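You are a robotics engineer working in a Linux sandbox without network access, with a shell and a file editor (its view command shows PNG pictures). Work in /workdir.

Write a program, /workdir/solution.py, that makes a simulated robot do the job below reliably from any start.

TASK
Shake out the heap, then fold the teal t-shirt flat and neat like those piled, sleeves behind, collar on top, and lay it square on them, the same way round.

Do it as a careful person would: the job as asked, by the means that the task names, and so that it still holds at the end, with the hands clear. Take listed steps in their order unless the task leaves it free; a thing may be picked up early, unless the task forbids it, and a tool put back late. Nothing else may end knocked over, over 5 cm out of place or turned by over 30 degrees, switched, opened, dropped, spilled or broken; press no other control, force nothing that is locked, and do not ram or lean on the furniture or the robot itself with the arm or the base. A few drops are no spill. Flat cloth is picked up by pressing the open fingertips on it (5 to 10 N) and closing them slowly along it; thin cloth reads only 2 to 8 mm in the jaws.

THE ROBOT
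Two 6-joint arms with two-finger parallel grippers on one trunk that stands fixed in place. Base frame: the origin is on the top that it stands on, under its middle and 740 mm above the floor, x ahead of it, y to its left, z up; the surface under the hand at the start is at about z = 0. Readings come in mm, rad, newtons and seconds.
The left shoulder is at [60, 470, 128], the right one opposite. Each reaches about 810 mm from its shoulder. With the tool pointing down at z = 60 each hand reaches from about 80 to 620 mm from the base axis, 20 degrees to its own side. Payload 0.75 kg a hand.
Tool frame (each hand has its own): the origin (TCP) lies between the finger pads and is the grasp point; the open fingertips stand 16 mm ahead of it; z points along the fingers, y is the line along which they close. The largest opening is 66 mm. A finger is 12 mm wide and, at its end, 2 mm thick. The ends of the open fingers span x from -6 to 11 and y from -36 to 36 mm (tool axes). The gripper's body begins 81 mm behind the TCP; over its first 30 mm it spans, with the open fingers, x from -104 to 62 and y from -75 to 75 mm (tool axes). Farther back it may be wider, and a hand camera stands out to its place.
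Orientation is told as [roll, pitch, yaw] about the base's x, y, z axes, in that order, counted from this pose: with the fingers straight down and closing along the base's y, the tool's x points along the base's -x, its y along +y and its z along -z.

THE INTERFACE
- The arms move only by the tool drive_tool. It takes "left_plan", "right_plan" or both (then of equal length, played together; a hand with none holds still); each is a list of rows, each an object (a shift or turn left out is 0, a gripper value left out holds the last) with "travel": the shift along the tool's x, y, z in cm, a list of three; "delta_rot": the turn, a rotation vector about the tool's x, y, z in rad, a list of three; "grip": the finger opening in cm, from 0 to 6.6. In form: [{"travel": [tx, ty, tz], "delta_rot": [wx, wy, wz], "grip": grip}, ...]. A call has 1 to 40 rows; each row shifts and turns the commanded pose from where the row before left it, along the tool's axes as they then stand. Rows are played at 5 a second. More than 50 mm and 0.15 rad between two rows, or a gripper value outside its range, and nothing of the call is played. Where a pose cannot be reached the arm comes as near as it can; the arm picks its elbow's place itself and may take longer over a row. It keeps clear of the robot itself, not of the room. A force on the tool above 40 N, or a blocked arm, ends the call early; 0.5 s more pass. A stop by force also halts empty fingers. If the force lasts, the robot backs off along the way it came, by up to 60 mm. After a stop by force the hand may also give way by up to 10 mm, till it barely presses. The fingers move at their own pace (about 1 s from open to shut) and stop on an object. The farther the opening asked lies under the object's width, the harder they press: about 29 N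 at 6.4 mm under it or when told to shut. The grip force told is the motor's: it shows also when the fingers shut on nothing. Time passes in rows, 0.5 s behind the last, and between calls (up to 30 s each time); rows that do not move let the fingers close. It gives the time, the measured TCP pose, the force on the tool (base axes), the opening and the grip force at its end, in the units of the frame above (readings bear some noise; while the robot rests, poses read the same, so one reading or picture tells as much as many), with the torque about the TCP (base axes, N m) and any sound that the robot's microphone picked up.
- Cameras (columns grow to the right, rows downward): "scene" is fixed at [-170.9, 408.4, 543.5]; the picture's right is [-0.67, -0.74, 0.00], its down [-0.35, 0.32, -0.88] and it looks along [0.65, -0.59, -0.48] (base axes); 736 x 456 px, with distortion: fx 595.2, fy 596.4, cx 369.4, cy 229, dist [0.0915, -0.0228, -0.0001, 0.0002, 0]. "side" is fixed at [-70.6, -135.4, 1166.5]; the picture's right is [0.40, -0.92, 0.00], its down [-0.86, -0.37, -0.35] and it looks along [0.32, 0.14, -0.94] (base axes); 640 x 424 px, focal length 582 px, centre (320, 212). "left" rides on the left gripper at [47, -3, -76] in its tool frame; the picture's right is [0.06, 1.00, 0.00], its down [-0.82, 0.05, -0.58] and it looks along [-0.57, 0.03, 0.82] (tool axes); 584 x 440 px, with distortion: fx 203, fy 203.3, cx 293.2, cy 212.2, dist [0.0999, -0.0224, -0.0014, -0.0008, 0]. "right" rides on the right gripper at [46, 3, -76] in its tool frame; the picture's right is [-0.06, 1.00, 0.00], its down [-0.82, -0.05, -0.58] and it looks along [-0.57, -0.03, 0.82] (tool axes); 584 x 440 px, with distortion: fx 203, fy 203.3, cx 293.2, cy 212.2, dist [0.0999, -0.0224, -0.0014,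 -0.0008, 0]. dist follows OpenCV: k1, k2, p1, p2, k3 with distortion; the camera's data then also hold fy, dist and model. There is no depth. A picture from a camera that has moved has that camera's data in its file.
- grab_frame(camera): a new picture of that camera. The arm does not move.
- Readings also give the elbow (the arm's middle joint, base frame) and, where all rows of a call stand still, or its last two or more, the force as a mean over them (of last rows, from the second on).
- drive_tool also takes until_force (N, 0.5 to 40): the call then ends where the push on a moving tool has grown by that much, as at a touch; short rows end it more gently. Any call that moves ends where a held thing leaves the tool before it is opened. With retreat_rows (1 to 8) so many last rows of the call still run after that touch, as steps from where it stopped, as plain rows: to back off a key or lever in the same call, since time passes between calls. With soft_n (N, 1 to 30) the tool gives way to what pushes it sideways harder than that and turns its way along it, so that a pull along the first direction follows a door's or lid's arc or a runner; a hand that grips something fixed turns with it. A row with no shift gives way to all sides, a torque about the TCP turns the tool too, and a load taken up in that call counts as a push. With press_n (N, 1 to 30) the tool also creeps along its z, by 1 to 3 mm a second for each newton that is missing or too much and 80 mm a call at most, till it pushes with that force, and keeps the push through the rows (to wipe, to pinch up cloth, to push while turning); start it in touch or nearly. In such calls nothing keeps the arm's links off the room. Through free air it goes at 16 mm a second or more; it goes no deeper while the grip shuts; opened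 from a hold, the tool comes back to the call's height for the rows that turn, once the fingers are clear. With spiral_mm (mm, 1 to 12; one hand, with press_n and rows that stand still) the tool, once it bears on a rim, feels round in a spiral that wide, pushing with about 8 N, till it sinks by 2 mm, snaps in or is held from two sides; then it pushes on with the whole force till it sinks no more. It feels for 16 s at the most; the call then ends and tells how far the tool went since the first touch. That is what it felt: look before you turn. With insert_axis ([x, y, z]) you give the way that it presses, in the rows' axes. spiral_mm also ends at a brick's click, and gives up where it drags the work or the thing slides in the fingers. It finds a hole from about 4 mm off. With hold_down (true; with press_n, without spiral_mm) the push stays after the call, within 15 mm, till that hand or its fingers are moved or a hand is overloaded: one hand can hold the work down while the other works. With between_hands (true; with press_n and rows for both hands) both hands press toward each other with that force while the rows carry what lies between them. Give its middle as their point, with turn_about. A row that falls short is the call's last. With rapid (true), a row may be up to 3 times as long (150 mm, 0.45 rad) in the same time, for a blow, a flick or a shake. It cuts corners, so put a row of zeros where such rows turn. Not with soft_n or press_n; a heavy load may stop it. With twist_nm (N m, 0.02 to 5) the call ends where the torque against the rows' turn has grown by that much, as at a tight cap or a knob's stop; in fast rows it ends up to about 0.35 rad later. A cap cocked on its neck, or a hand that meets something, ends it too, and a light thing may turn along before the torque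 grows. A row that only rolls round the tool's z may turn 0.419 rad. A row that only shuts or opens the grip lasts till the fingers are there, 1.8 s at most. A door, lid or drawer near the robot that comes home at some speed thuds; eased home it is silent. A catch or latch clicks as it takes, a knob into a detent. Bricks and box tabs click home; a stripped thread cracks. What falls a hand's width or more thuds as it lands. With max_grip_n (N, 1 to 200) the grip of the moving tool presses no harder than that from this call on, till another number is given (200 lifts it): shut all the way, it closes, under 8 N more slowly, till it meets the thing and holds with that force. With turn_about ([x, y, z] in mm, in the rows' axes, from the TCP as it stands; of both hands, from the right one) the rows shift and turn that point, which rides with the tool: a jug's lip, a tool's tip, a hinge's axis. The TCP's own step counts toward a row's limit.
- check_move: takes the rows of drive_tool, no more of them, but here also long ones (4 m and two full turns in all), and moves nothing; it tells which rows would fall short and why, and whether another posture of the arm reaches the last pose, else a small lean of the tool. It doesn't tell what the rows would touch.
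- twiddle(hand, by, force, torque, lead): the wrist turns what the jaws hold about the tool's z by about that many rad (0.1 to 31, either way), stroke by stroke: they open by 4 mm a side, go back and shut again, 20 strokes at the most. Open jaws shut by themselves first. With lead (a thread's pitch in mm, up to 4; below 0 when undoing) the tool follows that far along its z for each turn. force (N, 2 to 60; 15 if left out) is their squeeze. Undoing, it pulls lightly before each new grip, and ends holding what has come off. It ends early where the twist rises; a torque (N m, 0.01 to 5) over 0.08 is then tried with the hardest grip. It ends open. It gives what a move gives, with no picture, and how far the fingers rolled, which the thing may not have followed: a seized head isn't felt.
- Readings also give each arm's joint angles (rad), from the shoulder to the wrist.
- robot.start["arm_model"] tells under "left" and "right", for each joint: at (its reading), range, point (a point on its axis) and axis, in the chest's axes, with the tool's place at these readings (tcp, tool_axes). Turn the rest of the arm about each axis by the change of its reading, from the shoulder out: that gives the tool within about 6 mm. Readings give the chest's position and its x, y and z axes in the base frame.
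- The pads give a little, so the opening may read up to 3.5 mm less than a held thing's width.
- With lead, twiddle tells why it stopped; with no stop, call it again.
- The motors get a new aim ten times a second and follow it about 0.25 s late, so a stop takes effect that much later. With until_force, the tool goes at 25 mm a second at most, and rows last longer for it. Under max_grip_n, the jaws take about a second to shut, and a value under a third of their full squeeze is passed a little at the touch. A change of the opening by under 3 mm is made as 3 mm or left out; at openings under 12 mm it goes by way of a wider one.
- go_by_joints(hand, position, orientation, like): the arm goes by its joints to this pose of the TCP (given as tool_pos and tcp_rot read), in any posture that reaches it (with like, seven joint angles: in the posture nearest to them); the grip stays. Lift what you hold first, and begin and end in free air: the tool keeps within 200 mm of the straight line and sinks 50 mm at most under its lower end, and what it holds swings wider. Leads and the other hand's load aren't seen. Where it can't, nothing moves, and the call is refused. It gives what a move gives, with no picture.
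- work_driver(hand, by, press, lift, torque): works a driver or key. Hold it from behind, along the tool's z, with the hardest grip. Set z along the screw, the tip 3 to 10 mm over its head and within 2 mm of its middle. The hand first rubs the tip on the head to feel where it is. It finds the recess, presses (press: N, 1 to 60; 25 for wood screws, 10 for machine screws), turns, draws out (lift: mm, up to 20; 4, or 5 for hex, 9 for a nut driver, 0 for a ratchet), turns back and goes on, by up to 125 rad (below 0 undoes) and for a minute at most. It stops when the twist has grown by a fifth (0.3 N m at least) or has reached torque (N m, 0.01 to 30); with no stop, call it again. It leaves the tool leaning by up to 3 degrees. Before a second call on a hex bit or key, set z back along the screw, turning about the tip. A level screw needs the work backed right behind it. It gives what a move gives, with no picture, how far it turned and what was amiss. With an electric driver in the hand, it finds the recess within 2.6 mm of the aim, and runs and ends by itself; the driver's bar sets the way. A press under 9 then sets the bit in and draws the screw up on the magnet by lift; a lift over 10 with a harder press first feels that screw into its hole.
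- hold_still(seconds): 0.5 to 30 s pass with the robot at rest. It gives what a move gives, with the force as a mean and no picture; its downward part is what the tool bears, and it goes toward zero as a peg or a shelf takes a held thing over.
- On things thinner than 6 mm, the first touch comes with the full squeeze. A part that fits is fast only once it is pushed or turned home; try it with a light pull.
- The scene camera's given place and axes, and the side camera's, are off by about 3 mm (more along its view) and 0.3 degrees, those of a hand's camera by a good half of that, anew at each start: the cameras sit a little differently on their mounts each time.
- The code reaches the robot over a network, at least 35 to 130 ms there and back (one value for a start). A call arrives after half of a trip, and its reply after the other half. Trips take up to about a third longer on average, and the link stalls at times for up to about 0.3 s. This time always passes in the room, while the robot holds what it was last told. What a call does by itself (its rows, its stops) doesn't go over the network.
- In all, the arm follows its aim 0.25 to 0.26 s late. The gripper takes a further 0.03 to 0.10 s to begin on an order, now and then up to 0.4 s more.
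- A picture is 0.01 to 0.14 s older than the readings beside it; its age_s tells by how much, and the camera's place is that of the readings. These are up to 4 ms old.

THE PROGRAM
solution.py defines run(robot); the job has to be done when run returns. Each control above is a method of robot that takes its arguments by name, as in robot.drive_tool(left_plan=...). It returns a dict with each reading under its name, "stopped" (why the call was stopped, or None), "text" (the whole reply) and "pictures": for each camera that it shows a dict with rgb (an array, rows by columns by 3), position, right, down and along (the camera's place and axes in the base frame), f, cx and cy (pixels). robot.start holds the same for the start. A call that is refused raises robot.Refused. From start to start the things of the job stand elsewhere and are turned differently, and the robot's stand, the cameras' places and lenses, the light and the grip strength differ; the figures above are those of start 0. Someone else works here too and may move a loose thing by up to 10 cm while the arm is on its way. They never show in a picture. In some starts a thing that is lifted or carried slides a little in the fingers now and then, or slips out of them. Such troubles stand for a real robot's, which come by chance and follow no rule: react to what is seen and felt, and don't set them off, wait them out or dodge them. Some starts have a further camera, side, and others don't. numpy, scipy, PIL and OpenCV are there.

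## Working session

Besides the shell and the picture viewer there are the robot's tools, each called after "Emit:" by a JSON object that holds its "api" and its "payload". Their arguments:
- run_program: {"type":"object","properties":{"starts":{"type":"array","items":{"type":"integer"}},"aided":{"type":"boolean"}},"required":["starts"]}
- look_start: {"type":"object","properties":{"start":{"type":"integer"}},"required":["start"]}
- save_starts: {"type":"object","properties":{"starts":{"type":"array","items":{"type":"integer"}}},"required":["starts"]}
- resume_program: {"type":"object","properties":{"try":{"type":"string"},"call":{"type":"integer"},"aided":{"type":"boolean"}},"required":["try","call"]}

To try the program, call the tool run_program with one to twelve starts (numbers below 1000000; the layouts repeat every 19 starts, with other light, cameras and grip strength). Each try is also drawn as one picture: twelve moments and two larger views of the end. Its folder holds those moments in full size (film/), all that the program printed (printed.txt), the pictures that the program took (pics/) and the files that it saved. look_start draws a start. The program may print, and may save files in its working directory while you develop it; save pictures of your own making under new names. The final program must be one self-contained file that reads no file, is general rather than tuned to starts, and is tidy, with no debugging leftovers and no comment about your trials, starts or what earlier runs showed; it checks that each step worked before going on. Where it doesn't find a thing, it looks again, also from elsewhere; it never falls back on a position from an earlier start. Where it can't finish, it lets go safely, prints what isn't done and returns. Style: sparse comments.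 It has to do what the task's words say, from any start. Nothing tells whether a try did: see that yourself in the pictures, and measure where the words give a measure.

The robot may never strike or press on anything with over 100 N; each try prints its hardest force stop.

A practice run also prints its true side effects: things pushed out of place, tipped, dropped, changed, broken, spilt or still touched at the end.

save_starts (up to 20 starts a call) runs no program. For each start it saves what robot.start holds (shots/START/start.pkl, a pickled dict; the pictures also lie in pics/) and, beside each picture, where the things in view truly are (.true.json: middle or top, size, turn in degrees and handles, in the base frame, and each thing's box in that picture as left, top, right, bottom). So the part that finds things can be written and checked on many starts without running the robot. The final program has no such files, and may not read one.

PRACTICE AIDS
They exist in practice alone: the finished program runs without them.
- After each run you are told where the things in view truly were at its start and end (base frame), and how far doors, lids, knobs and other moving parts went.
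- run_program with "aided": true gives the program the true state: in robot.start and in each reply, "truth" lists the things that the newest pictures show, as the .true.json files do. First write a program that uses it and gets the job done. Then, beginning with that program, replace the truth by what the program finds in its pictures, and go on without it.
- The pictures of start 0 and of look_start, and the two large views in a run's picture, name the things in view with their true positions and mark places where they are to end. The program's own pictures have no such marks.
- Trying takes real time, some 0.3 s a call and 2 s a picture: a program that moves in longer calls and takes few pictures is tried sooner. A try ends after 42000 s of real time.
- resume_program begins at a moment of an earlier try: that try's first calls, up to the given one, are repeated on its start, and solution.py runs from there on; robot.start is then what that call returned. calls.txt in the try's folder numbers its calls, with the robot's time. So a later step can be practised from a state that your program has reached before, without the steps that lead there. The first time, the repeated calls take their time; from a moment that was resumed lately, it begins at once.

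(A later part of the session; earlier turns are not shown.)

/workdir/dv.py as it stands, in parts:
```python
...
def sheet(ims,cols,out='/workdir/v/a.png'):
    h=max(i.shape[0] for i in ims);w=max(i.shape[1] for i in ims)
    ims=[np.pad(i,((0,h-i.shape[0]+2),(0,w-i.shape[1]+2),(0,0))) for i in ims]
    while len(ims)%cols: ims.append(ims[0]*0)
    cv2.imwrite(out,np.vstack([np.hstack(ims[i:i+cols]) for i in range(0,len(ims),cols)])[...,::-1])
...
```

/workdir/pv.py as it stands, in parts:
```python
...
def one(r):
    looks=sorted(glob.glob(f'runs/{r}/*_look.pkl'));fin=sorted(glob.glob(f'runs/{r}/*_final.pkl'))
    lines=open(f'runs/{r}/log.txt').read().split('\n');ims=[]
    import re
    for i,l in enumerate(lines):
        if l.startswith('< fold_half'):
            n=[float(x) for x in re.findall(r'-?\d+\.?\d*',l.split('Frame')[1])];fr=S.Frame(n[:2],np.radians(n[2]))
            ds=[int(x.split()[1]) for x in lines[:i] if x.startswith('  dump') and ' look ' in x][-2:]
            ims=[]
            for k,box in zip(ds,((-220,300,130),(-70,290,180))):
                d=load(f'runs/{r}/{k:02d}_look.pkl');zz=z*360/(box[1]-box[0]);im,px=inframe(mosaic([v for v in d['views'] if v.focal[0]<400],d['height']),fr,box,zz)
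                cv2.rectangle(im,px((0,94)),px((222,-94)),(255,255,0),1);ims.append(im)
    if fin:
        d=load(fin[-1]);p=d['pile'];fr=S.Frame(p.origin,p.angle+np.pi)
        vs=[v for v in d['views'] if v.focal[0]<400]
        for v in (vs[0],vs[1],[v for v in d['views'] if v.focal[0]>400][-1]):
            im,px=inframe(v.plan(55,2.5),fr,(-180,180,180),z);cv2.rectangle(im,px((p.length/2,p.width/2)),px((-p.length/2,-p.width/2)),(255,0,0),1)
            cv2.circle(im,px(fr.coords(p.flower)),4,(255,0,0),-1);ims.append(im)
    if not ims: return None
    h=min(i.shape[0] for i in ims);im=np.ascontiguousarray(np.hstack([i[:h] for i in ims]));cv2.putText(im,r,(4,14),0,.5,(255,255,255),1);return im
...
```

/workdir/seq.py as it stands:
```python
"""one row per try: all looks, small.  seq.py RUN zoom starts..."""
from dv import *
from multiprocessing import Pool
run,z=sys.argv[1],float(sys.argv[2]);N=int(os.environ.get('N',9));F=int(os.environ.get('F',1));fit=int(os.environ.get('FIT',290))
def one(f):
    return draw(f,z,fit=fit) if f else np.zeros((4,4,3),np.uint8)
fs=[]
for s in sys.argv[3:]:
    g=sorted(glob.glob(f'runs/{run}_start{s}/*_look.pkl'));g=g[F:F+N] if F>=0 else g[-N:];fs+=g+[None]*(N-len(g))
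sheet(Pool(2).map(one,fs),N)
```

View /workdir/v/b.png

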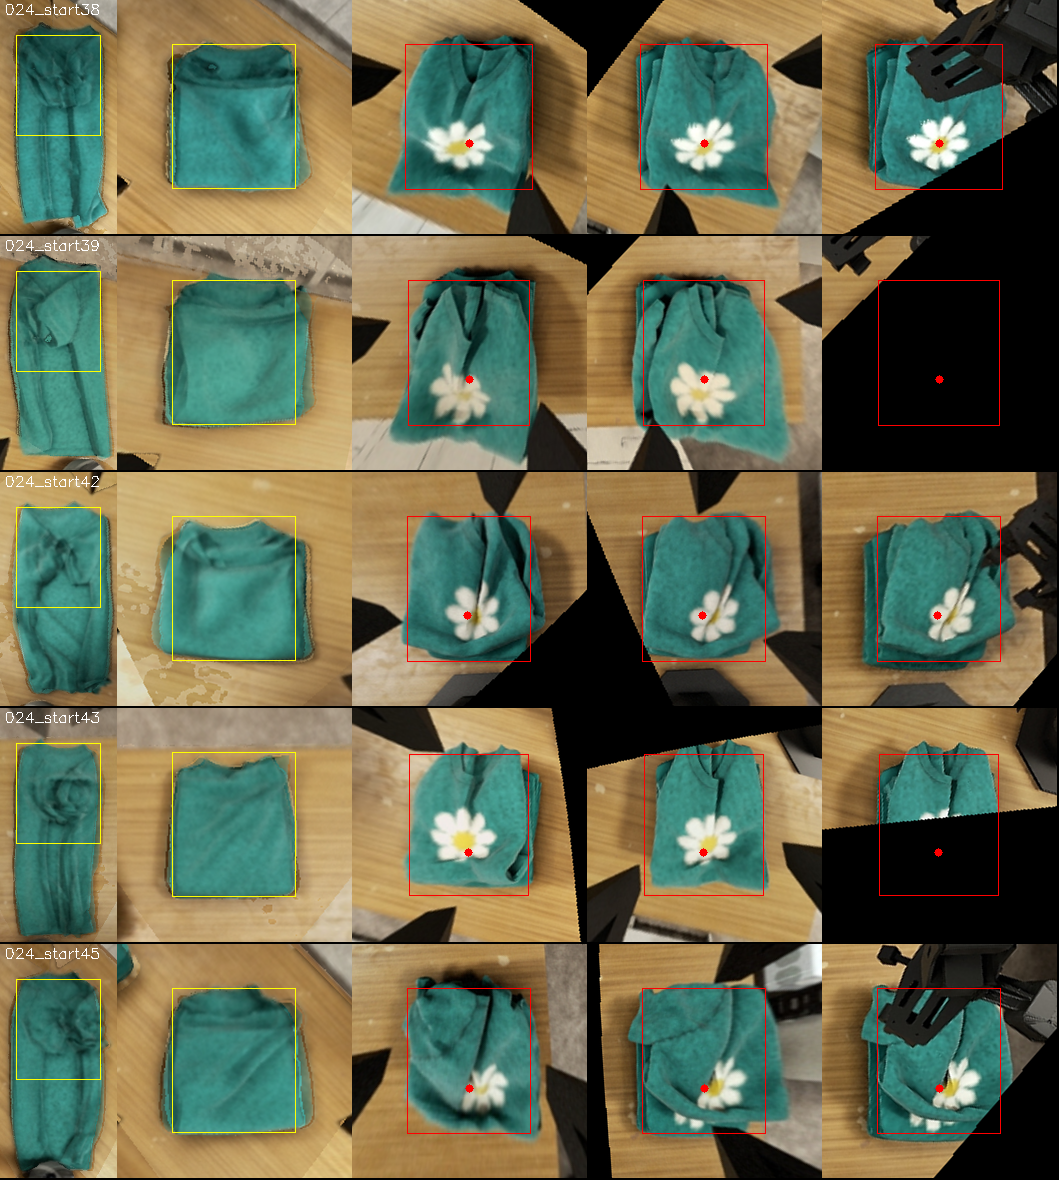

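View /workdir/v/a.png

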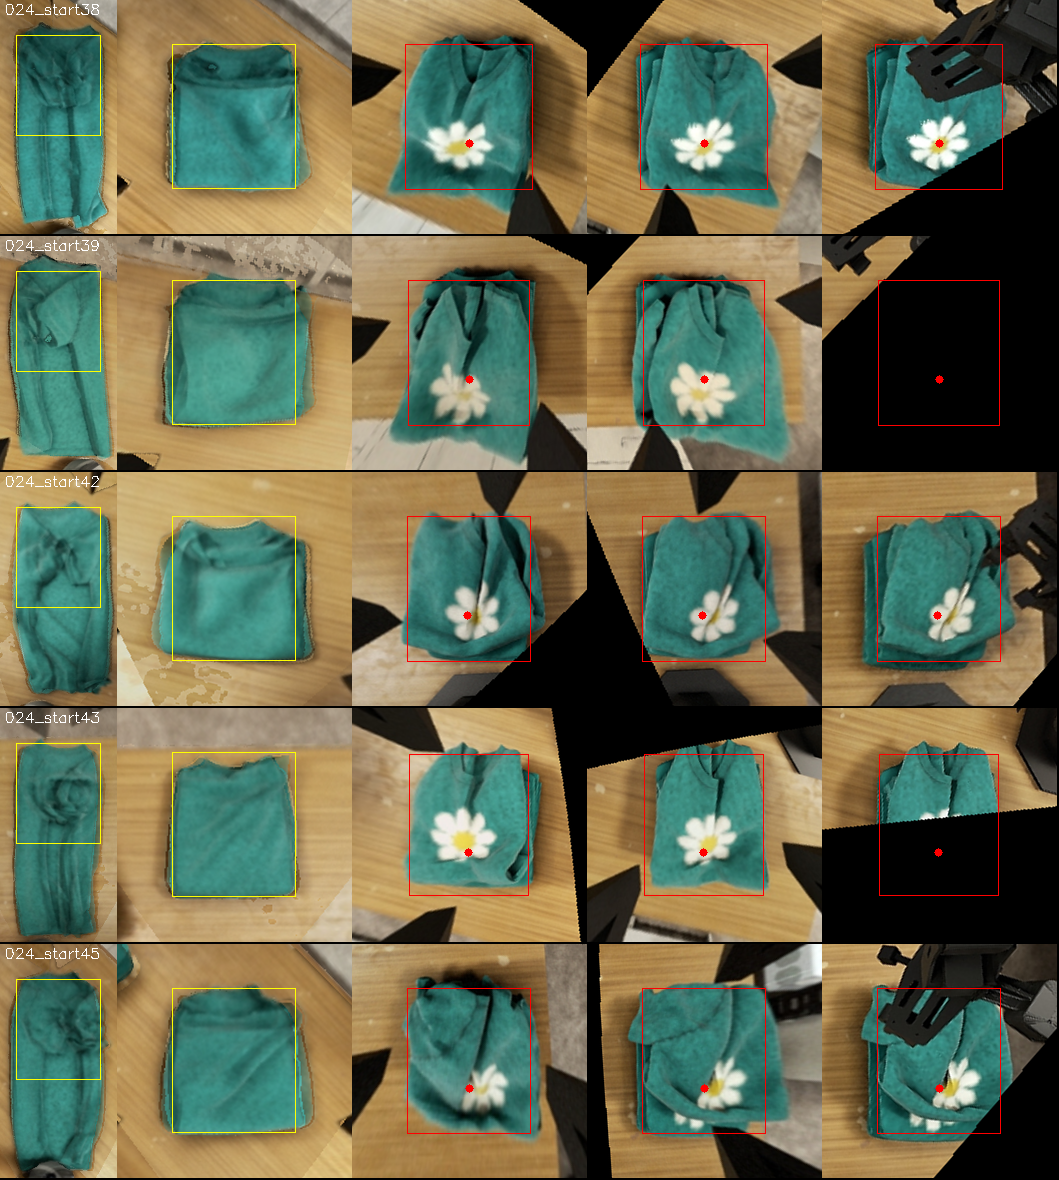

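```bash
cd /workdir && sed -i "s/for v in (vs\[0\],vs\[1\],\[v for v in d\['views'\] if v.focal\[0\]>400\]\[-1\]):/for v in vs[:3]:/" pv.py && python pv.py 1.3 '024_start4[78]' '024_start5*' && cp v/a.png v/b.png; grep -H "spy" runs/024*/log.txt | cut -c10-200; ls runs/024_start*/p0*side* runs/024_start*/p1*side* 2>/dev/null | wc -l; python - <<'EOF'
import glob,cv2,numpy as np
from dv import sheet
ims=[]
for r in sorted(glob.glob('runs/024_start*')):
    for f in sorted(glob.glob(r+'/p*_scene.jpg')):
        im=cv2.imread(f)[...,::-1];im=cv2.resize(im,None,fx=.62,fy=.62,interpolation=cv2.INTER_AREA);cv2.putText(im,f[9:-10],(4,14),0,.45,(255,255,0),1);ims.append(im)
sheet(ims,4)
EOF
```

```text
start38/log.txt:  spy hang left lean [-0. -0.] z axis [  0.2   0.2 -10. ] x axis [3.2 9.5 0.2] along [ 9.3 -3.8] tip [-161.2    0.2]
start38/log.txt:  spy down left lean [-0.6  0.2] z axis [  0.1  -0.  -10. ] x axis [3.3 9.4 0. ] along [ 9.3 -3.8] tip [66.4 -2.6]
start39/log.txt:  spy hang left lean [-0. -0.] z axis [ -0.   -0.5 -10. ] x axis [ 7.2  6.9 -0.4] along [ 6.9 -7.2] tip [-162.3   -1.8]
start39/log.txt:  spy down left lean [-0.4  0.4] z axis [ 2.6 -2.  -9.4] x axis [7.  7.1 0.5] along [ 6.9 -7.2] tip [66.4 -1.4]
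start42/log.txt:  spy hang right lean [-0. -0.] z axis [  0.1  -0.7 -10. ] x axis [-0.3 10.  -0.7] along [-10.    0.5] tip [-160.9   -2.1]
start42/log.txt:  spy down right lean [ 0.1 -0. ] z axis [ 1.9 -0.8 -9.8] x axis [-0.8  9.9 -0.9] along [-10.    0.5] tip [63.7 -1.7]
start43/log.txt:  spy hang left lean [-0. -0.] z axis [ -0.1   0.4 -10. ] x axis [-2.7  9.6  0.4] along [9.6 2.7] tip [-168.    -0.5]
start43/log.txt:  spy down left lean [-0.6 -0.2] z axis [-5.9 -1.5 -8. ] x axis [-2.7  9.6  0.2] along [9.6 2.7] tip [56.2 -0.3]
start45/log.txt:  spy hang left lean [-0. -0.] z axis [ -0.3   0.2 -10. ] x axis [ 7.4  6.7 -0.1] along [ 6.6 -7.5] tip [-168.2    0.4]
start45/log.txt:  spy down left lean [-0.4  0.4] z axis [-1.1  2.7 -9.6] x axis [7.5 6.5 1. ] along [ 6.6 -7.5] tip [51.9  2.4]
start47/log.txt:  spy hang left lean [-0.  -0.2] z axis [ 0.1 -1.2 -9.9] x axis [-8.2  5.6 -0.8] along [6.2 7.9] tip [-158.6    3.2]
start47/log.txt:  spy down left lean [-0.4 -0.5] z axis [-3.6 -4.5 -8.2] x axis [-8.2  5.7  0.4] along [6.2 7.9] tip [69.6 -1.8]
start48/log.txt:  spy hang left lean [-0. -0.] z axis [ -0.2  -0.7 -10. ] x axis [-0.9  9.9 -0.6] along [9.9 1.1] tip [-165.3   -0.6]
start48/log.txt:  spy down left lean [-0.6 -0.1] z axis [-5.5 -1.4 -8.3] x axis [-1.3  9.9 -0.7] along [9.9 1.1] tip [60.9 -1.4]
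start51/log.txt:  spy hang left lean [-0. -0.] z axis [ -0.3  -0.2 -10. ] x axis [ 5.7  8.2 -0.3] along [ 8.4 -5.4] tip [-160.7   -5.1]
start51/log.txt:  spy down left lean [-0.5  0.3] z axis [-3.2  0.9 -9.4] x axis [ 5.4  8.3 -1. ] along [ 8.4 -5.4] tip [64.9 -2.3]
start53/log.txt:  spy hang left lean [-0. -0.] z axis [  0.4   0.2 -10. ] x axis [-9.5  3.3 -0.3] along [3.8 9.3] tip [-161.1    4.7]
start53/log.txt:  spy down left lean [-0.2 -0.5] z axis [-1.9 -4.5 -8.7] x axis [-9.4  3.4  0.2] along [3.8 9.3] tip [60.7  0.4]
18
```

View /workdir/v/b.png

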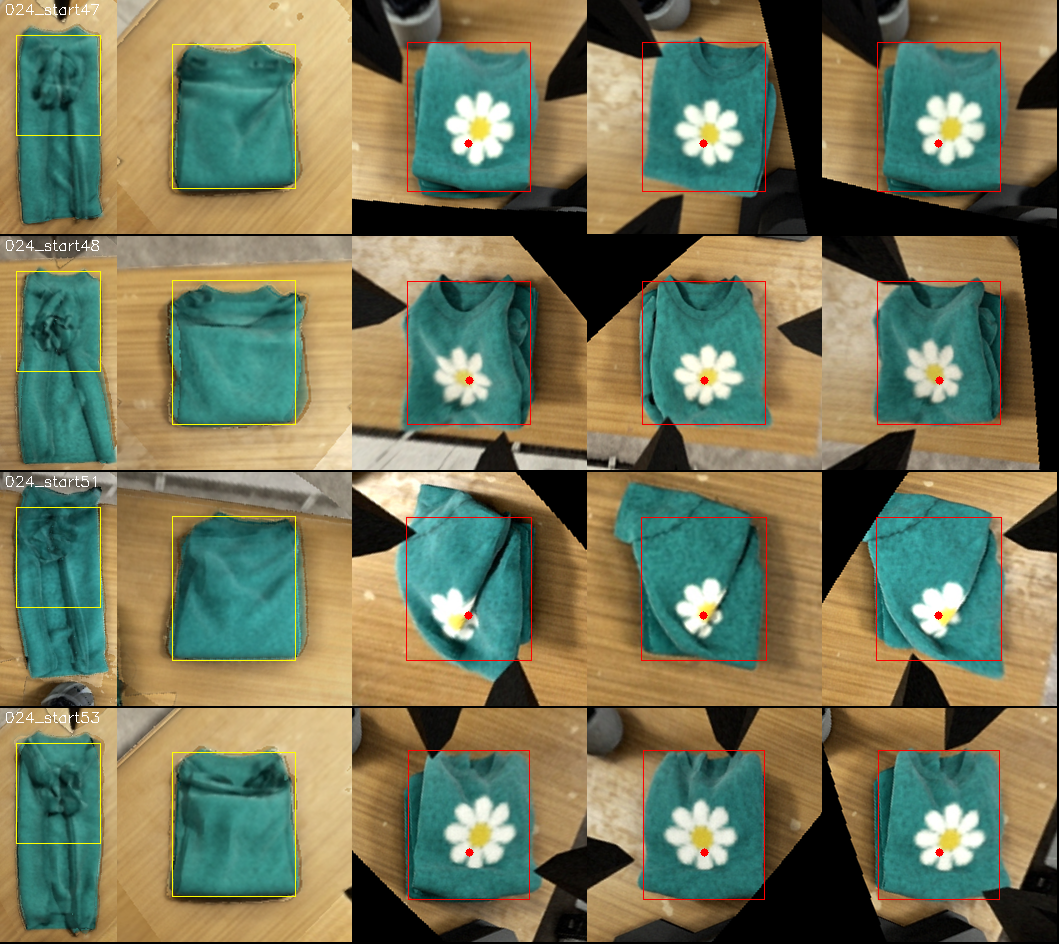

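View /workdir/v/a.png

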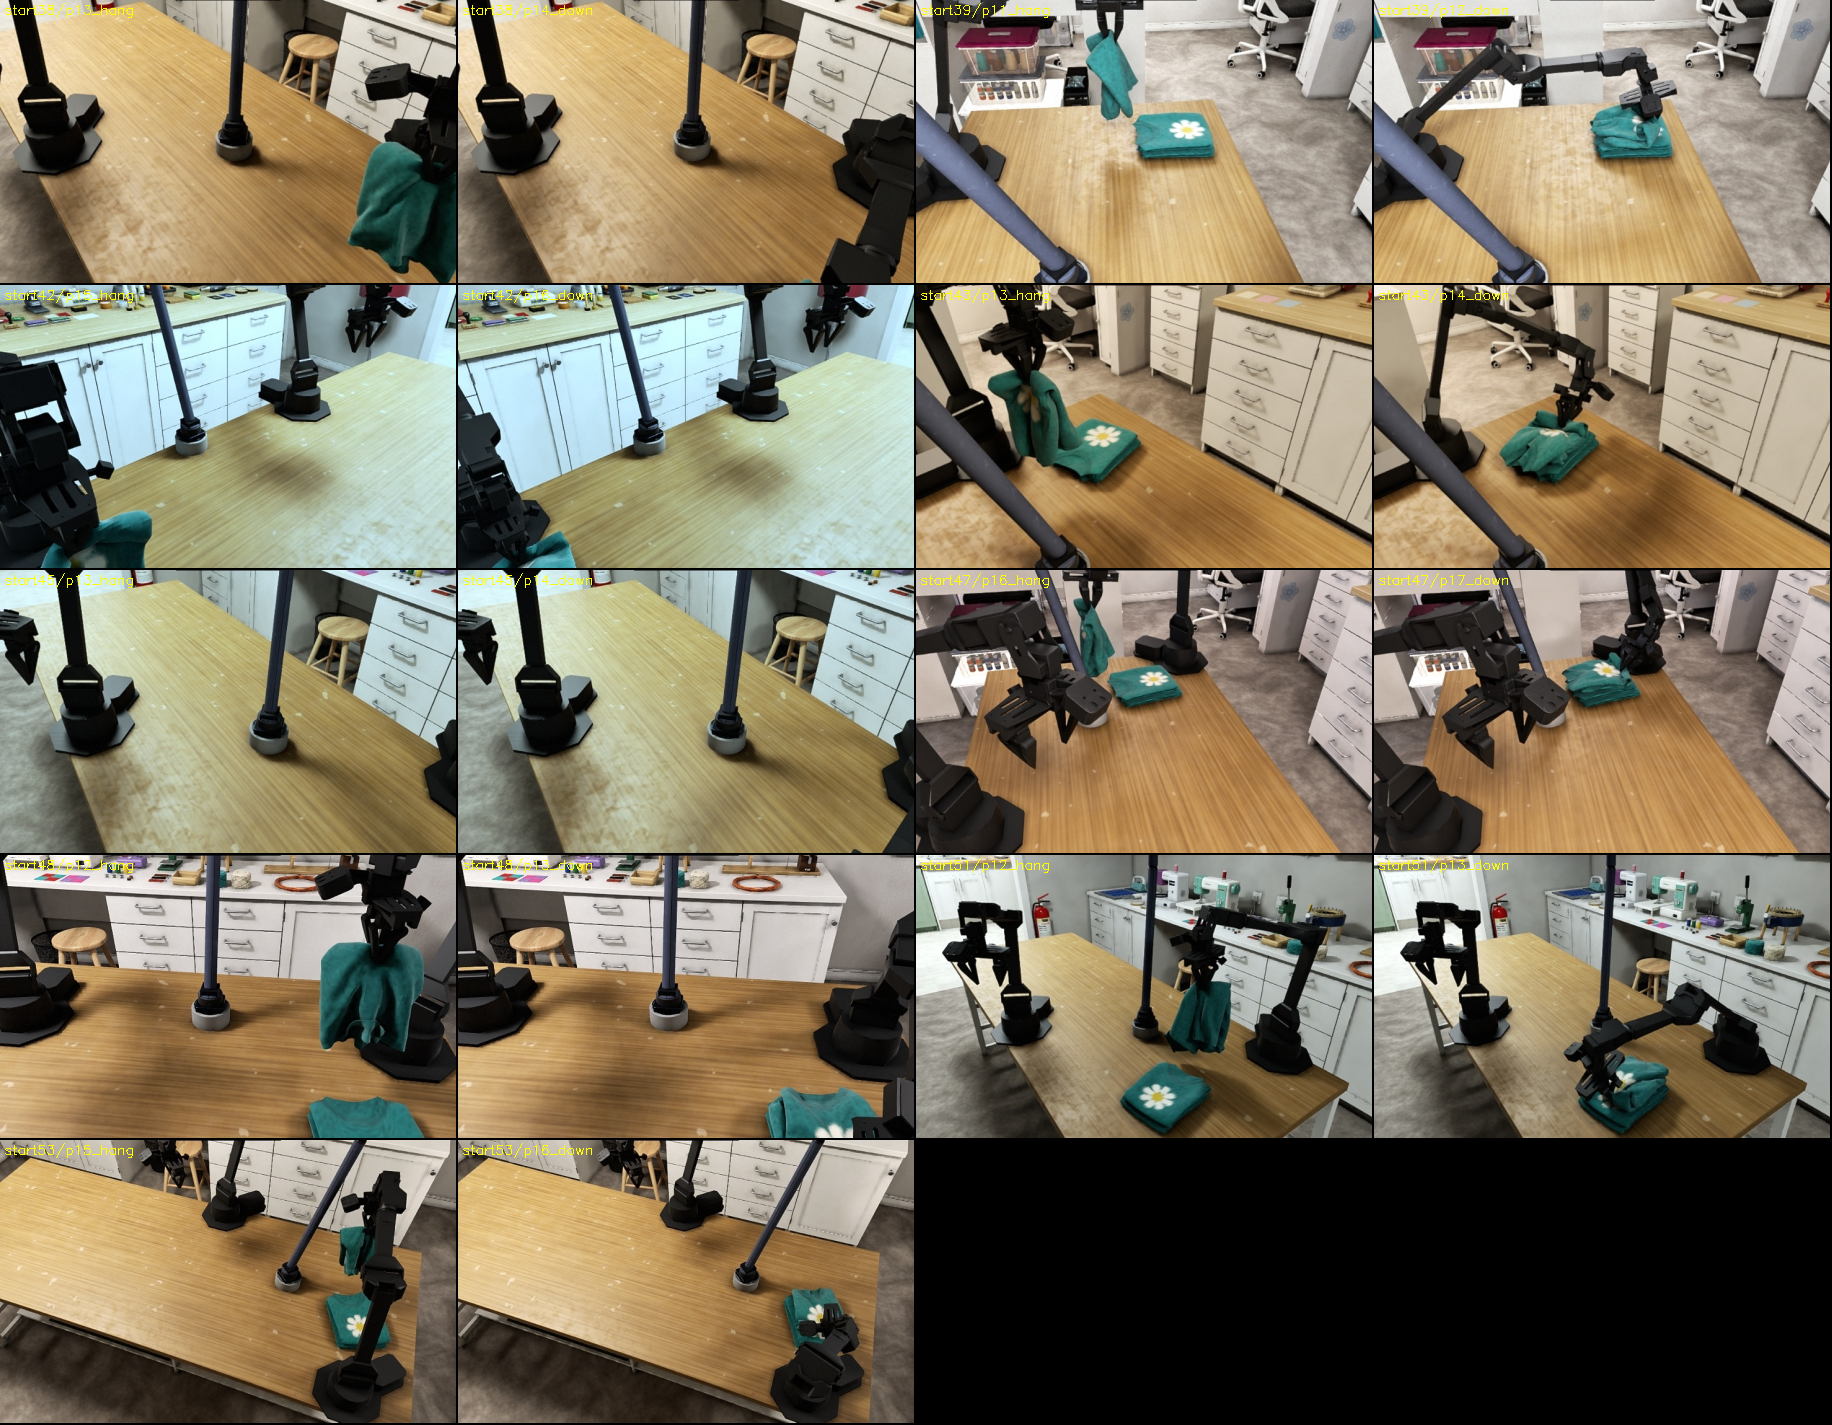

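```bash
cd /workdir && python fv.py 0.75 10 024_start38 024_start39 024_start42 024_start43 024_start45 024_start47 024_start48 024_start51 024_start53 024_start55 && cp v/a.png v/b.png && N=12 F=0 FIT=290 python seq.py 024 0.54 41 44 55 42 47 45; grep -n "SETBACK\|TEXT" runs/024*/log.txt | cut -c10-330
```

```text
start41/log.txt:87:  TEXT 82 25 rows right hand out of reach, approached as far as the arm can: row 24 (row 24: the arm would meet the robot's body; short by 18.0 mm and 0.0 rad)
start41/log.txt:88:  TEXT 83 1 rows right hand out of reach, approached as far as the arm can: row 1 (row 1: the arm would meet the robot's body; short by 35.0 mm and 0.017 rad)
start41/log.txt:91:  SETBACK lay_flat out of reach, approached as far as the arm can: row 1 (row 1: the arm would meet the robot's body
start41/log.txt:94:  TEXT 84 4 rows right hand out of reach, approached as far as the arm can: row 1 (row 1: the arm would meet the robot's body; short by 1.0 mm and 0.052 rad)
start41/log.txt:95:  TEXT 85 3 rows right hand out of reach, approached as far as the arm can: row 1 (row 1: the arm would meet the robot's body; short by 32.0 mm and 0.017 rad)
start41/log.txt:98:  SETBACK recover out of reach, approached as far as the arm can: row 1 (row 1: the arm would meet the robot's body
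start44/log.txt:73:  SETBACK pinch a hand has no cloth
start44/log.txt:120:  SETBACK spread a hand has no cloth
start44/log.txt:128:  TEXT 119 32 rows left hand out of reach, approached as far as the arm can: row 14 (row 14: the arm is stretched; short by 27.0 mm and 0.14 rad)
start44/log.txt:129:  TEXT 120 17 rows left hand out of reach, approached as far as the arm can: row 1 (row 1: the arm is stretched; short by 12.0 mm and 0.122 rad)
start45/log.txt:146:  TEXT 125 5 rows stopped in row 2 (left hand): the arm was blocked (hand on the robot's body); the commanded pose is now the measured one
start53/log.txt:271:  TEXT 221 18 rows left hand out of reach, approached as far as the arm can: row 18 (row 18: the arm would meet the robot's body; short by 15.0 mm and 0.07 rad)
start55/log.txt:232:  SETBACK fold_side a side is not folded
```

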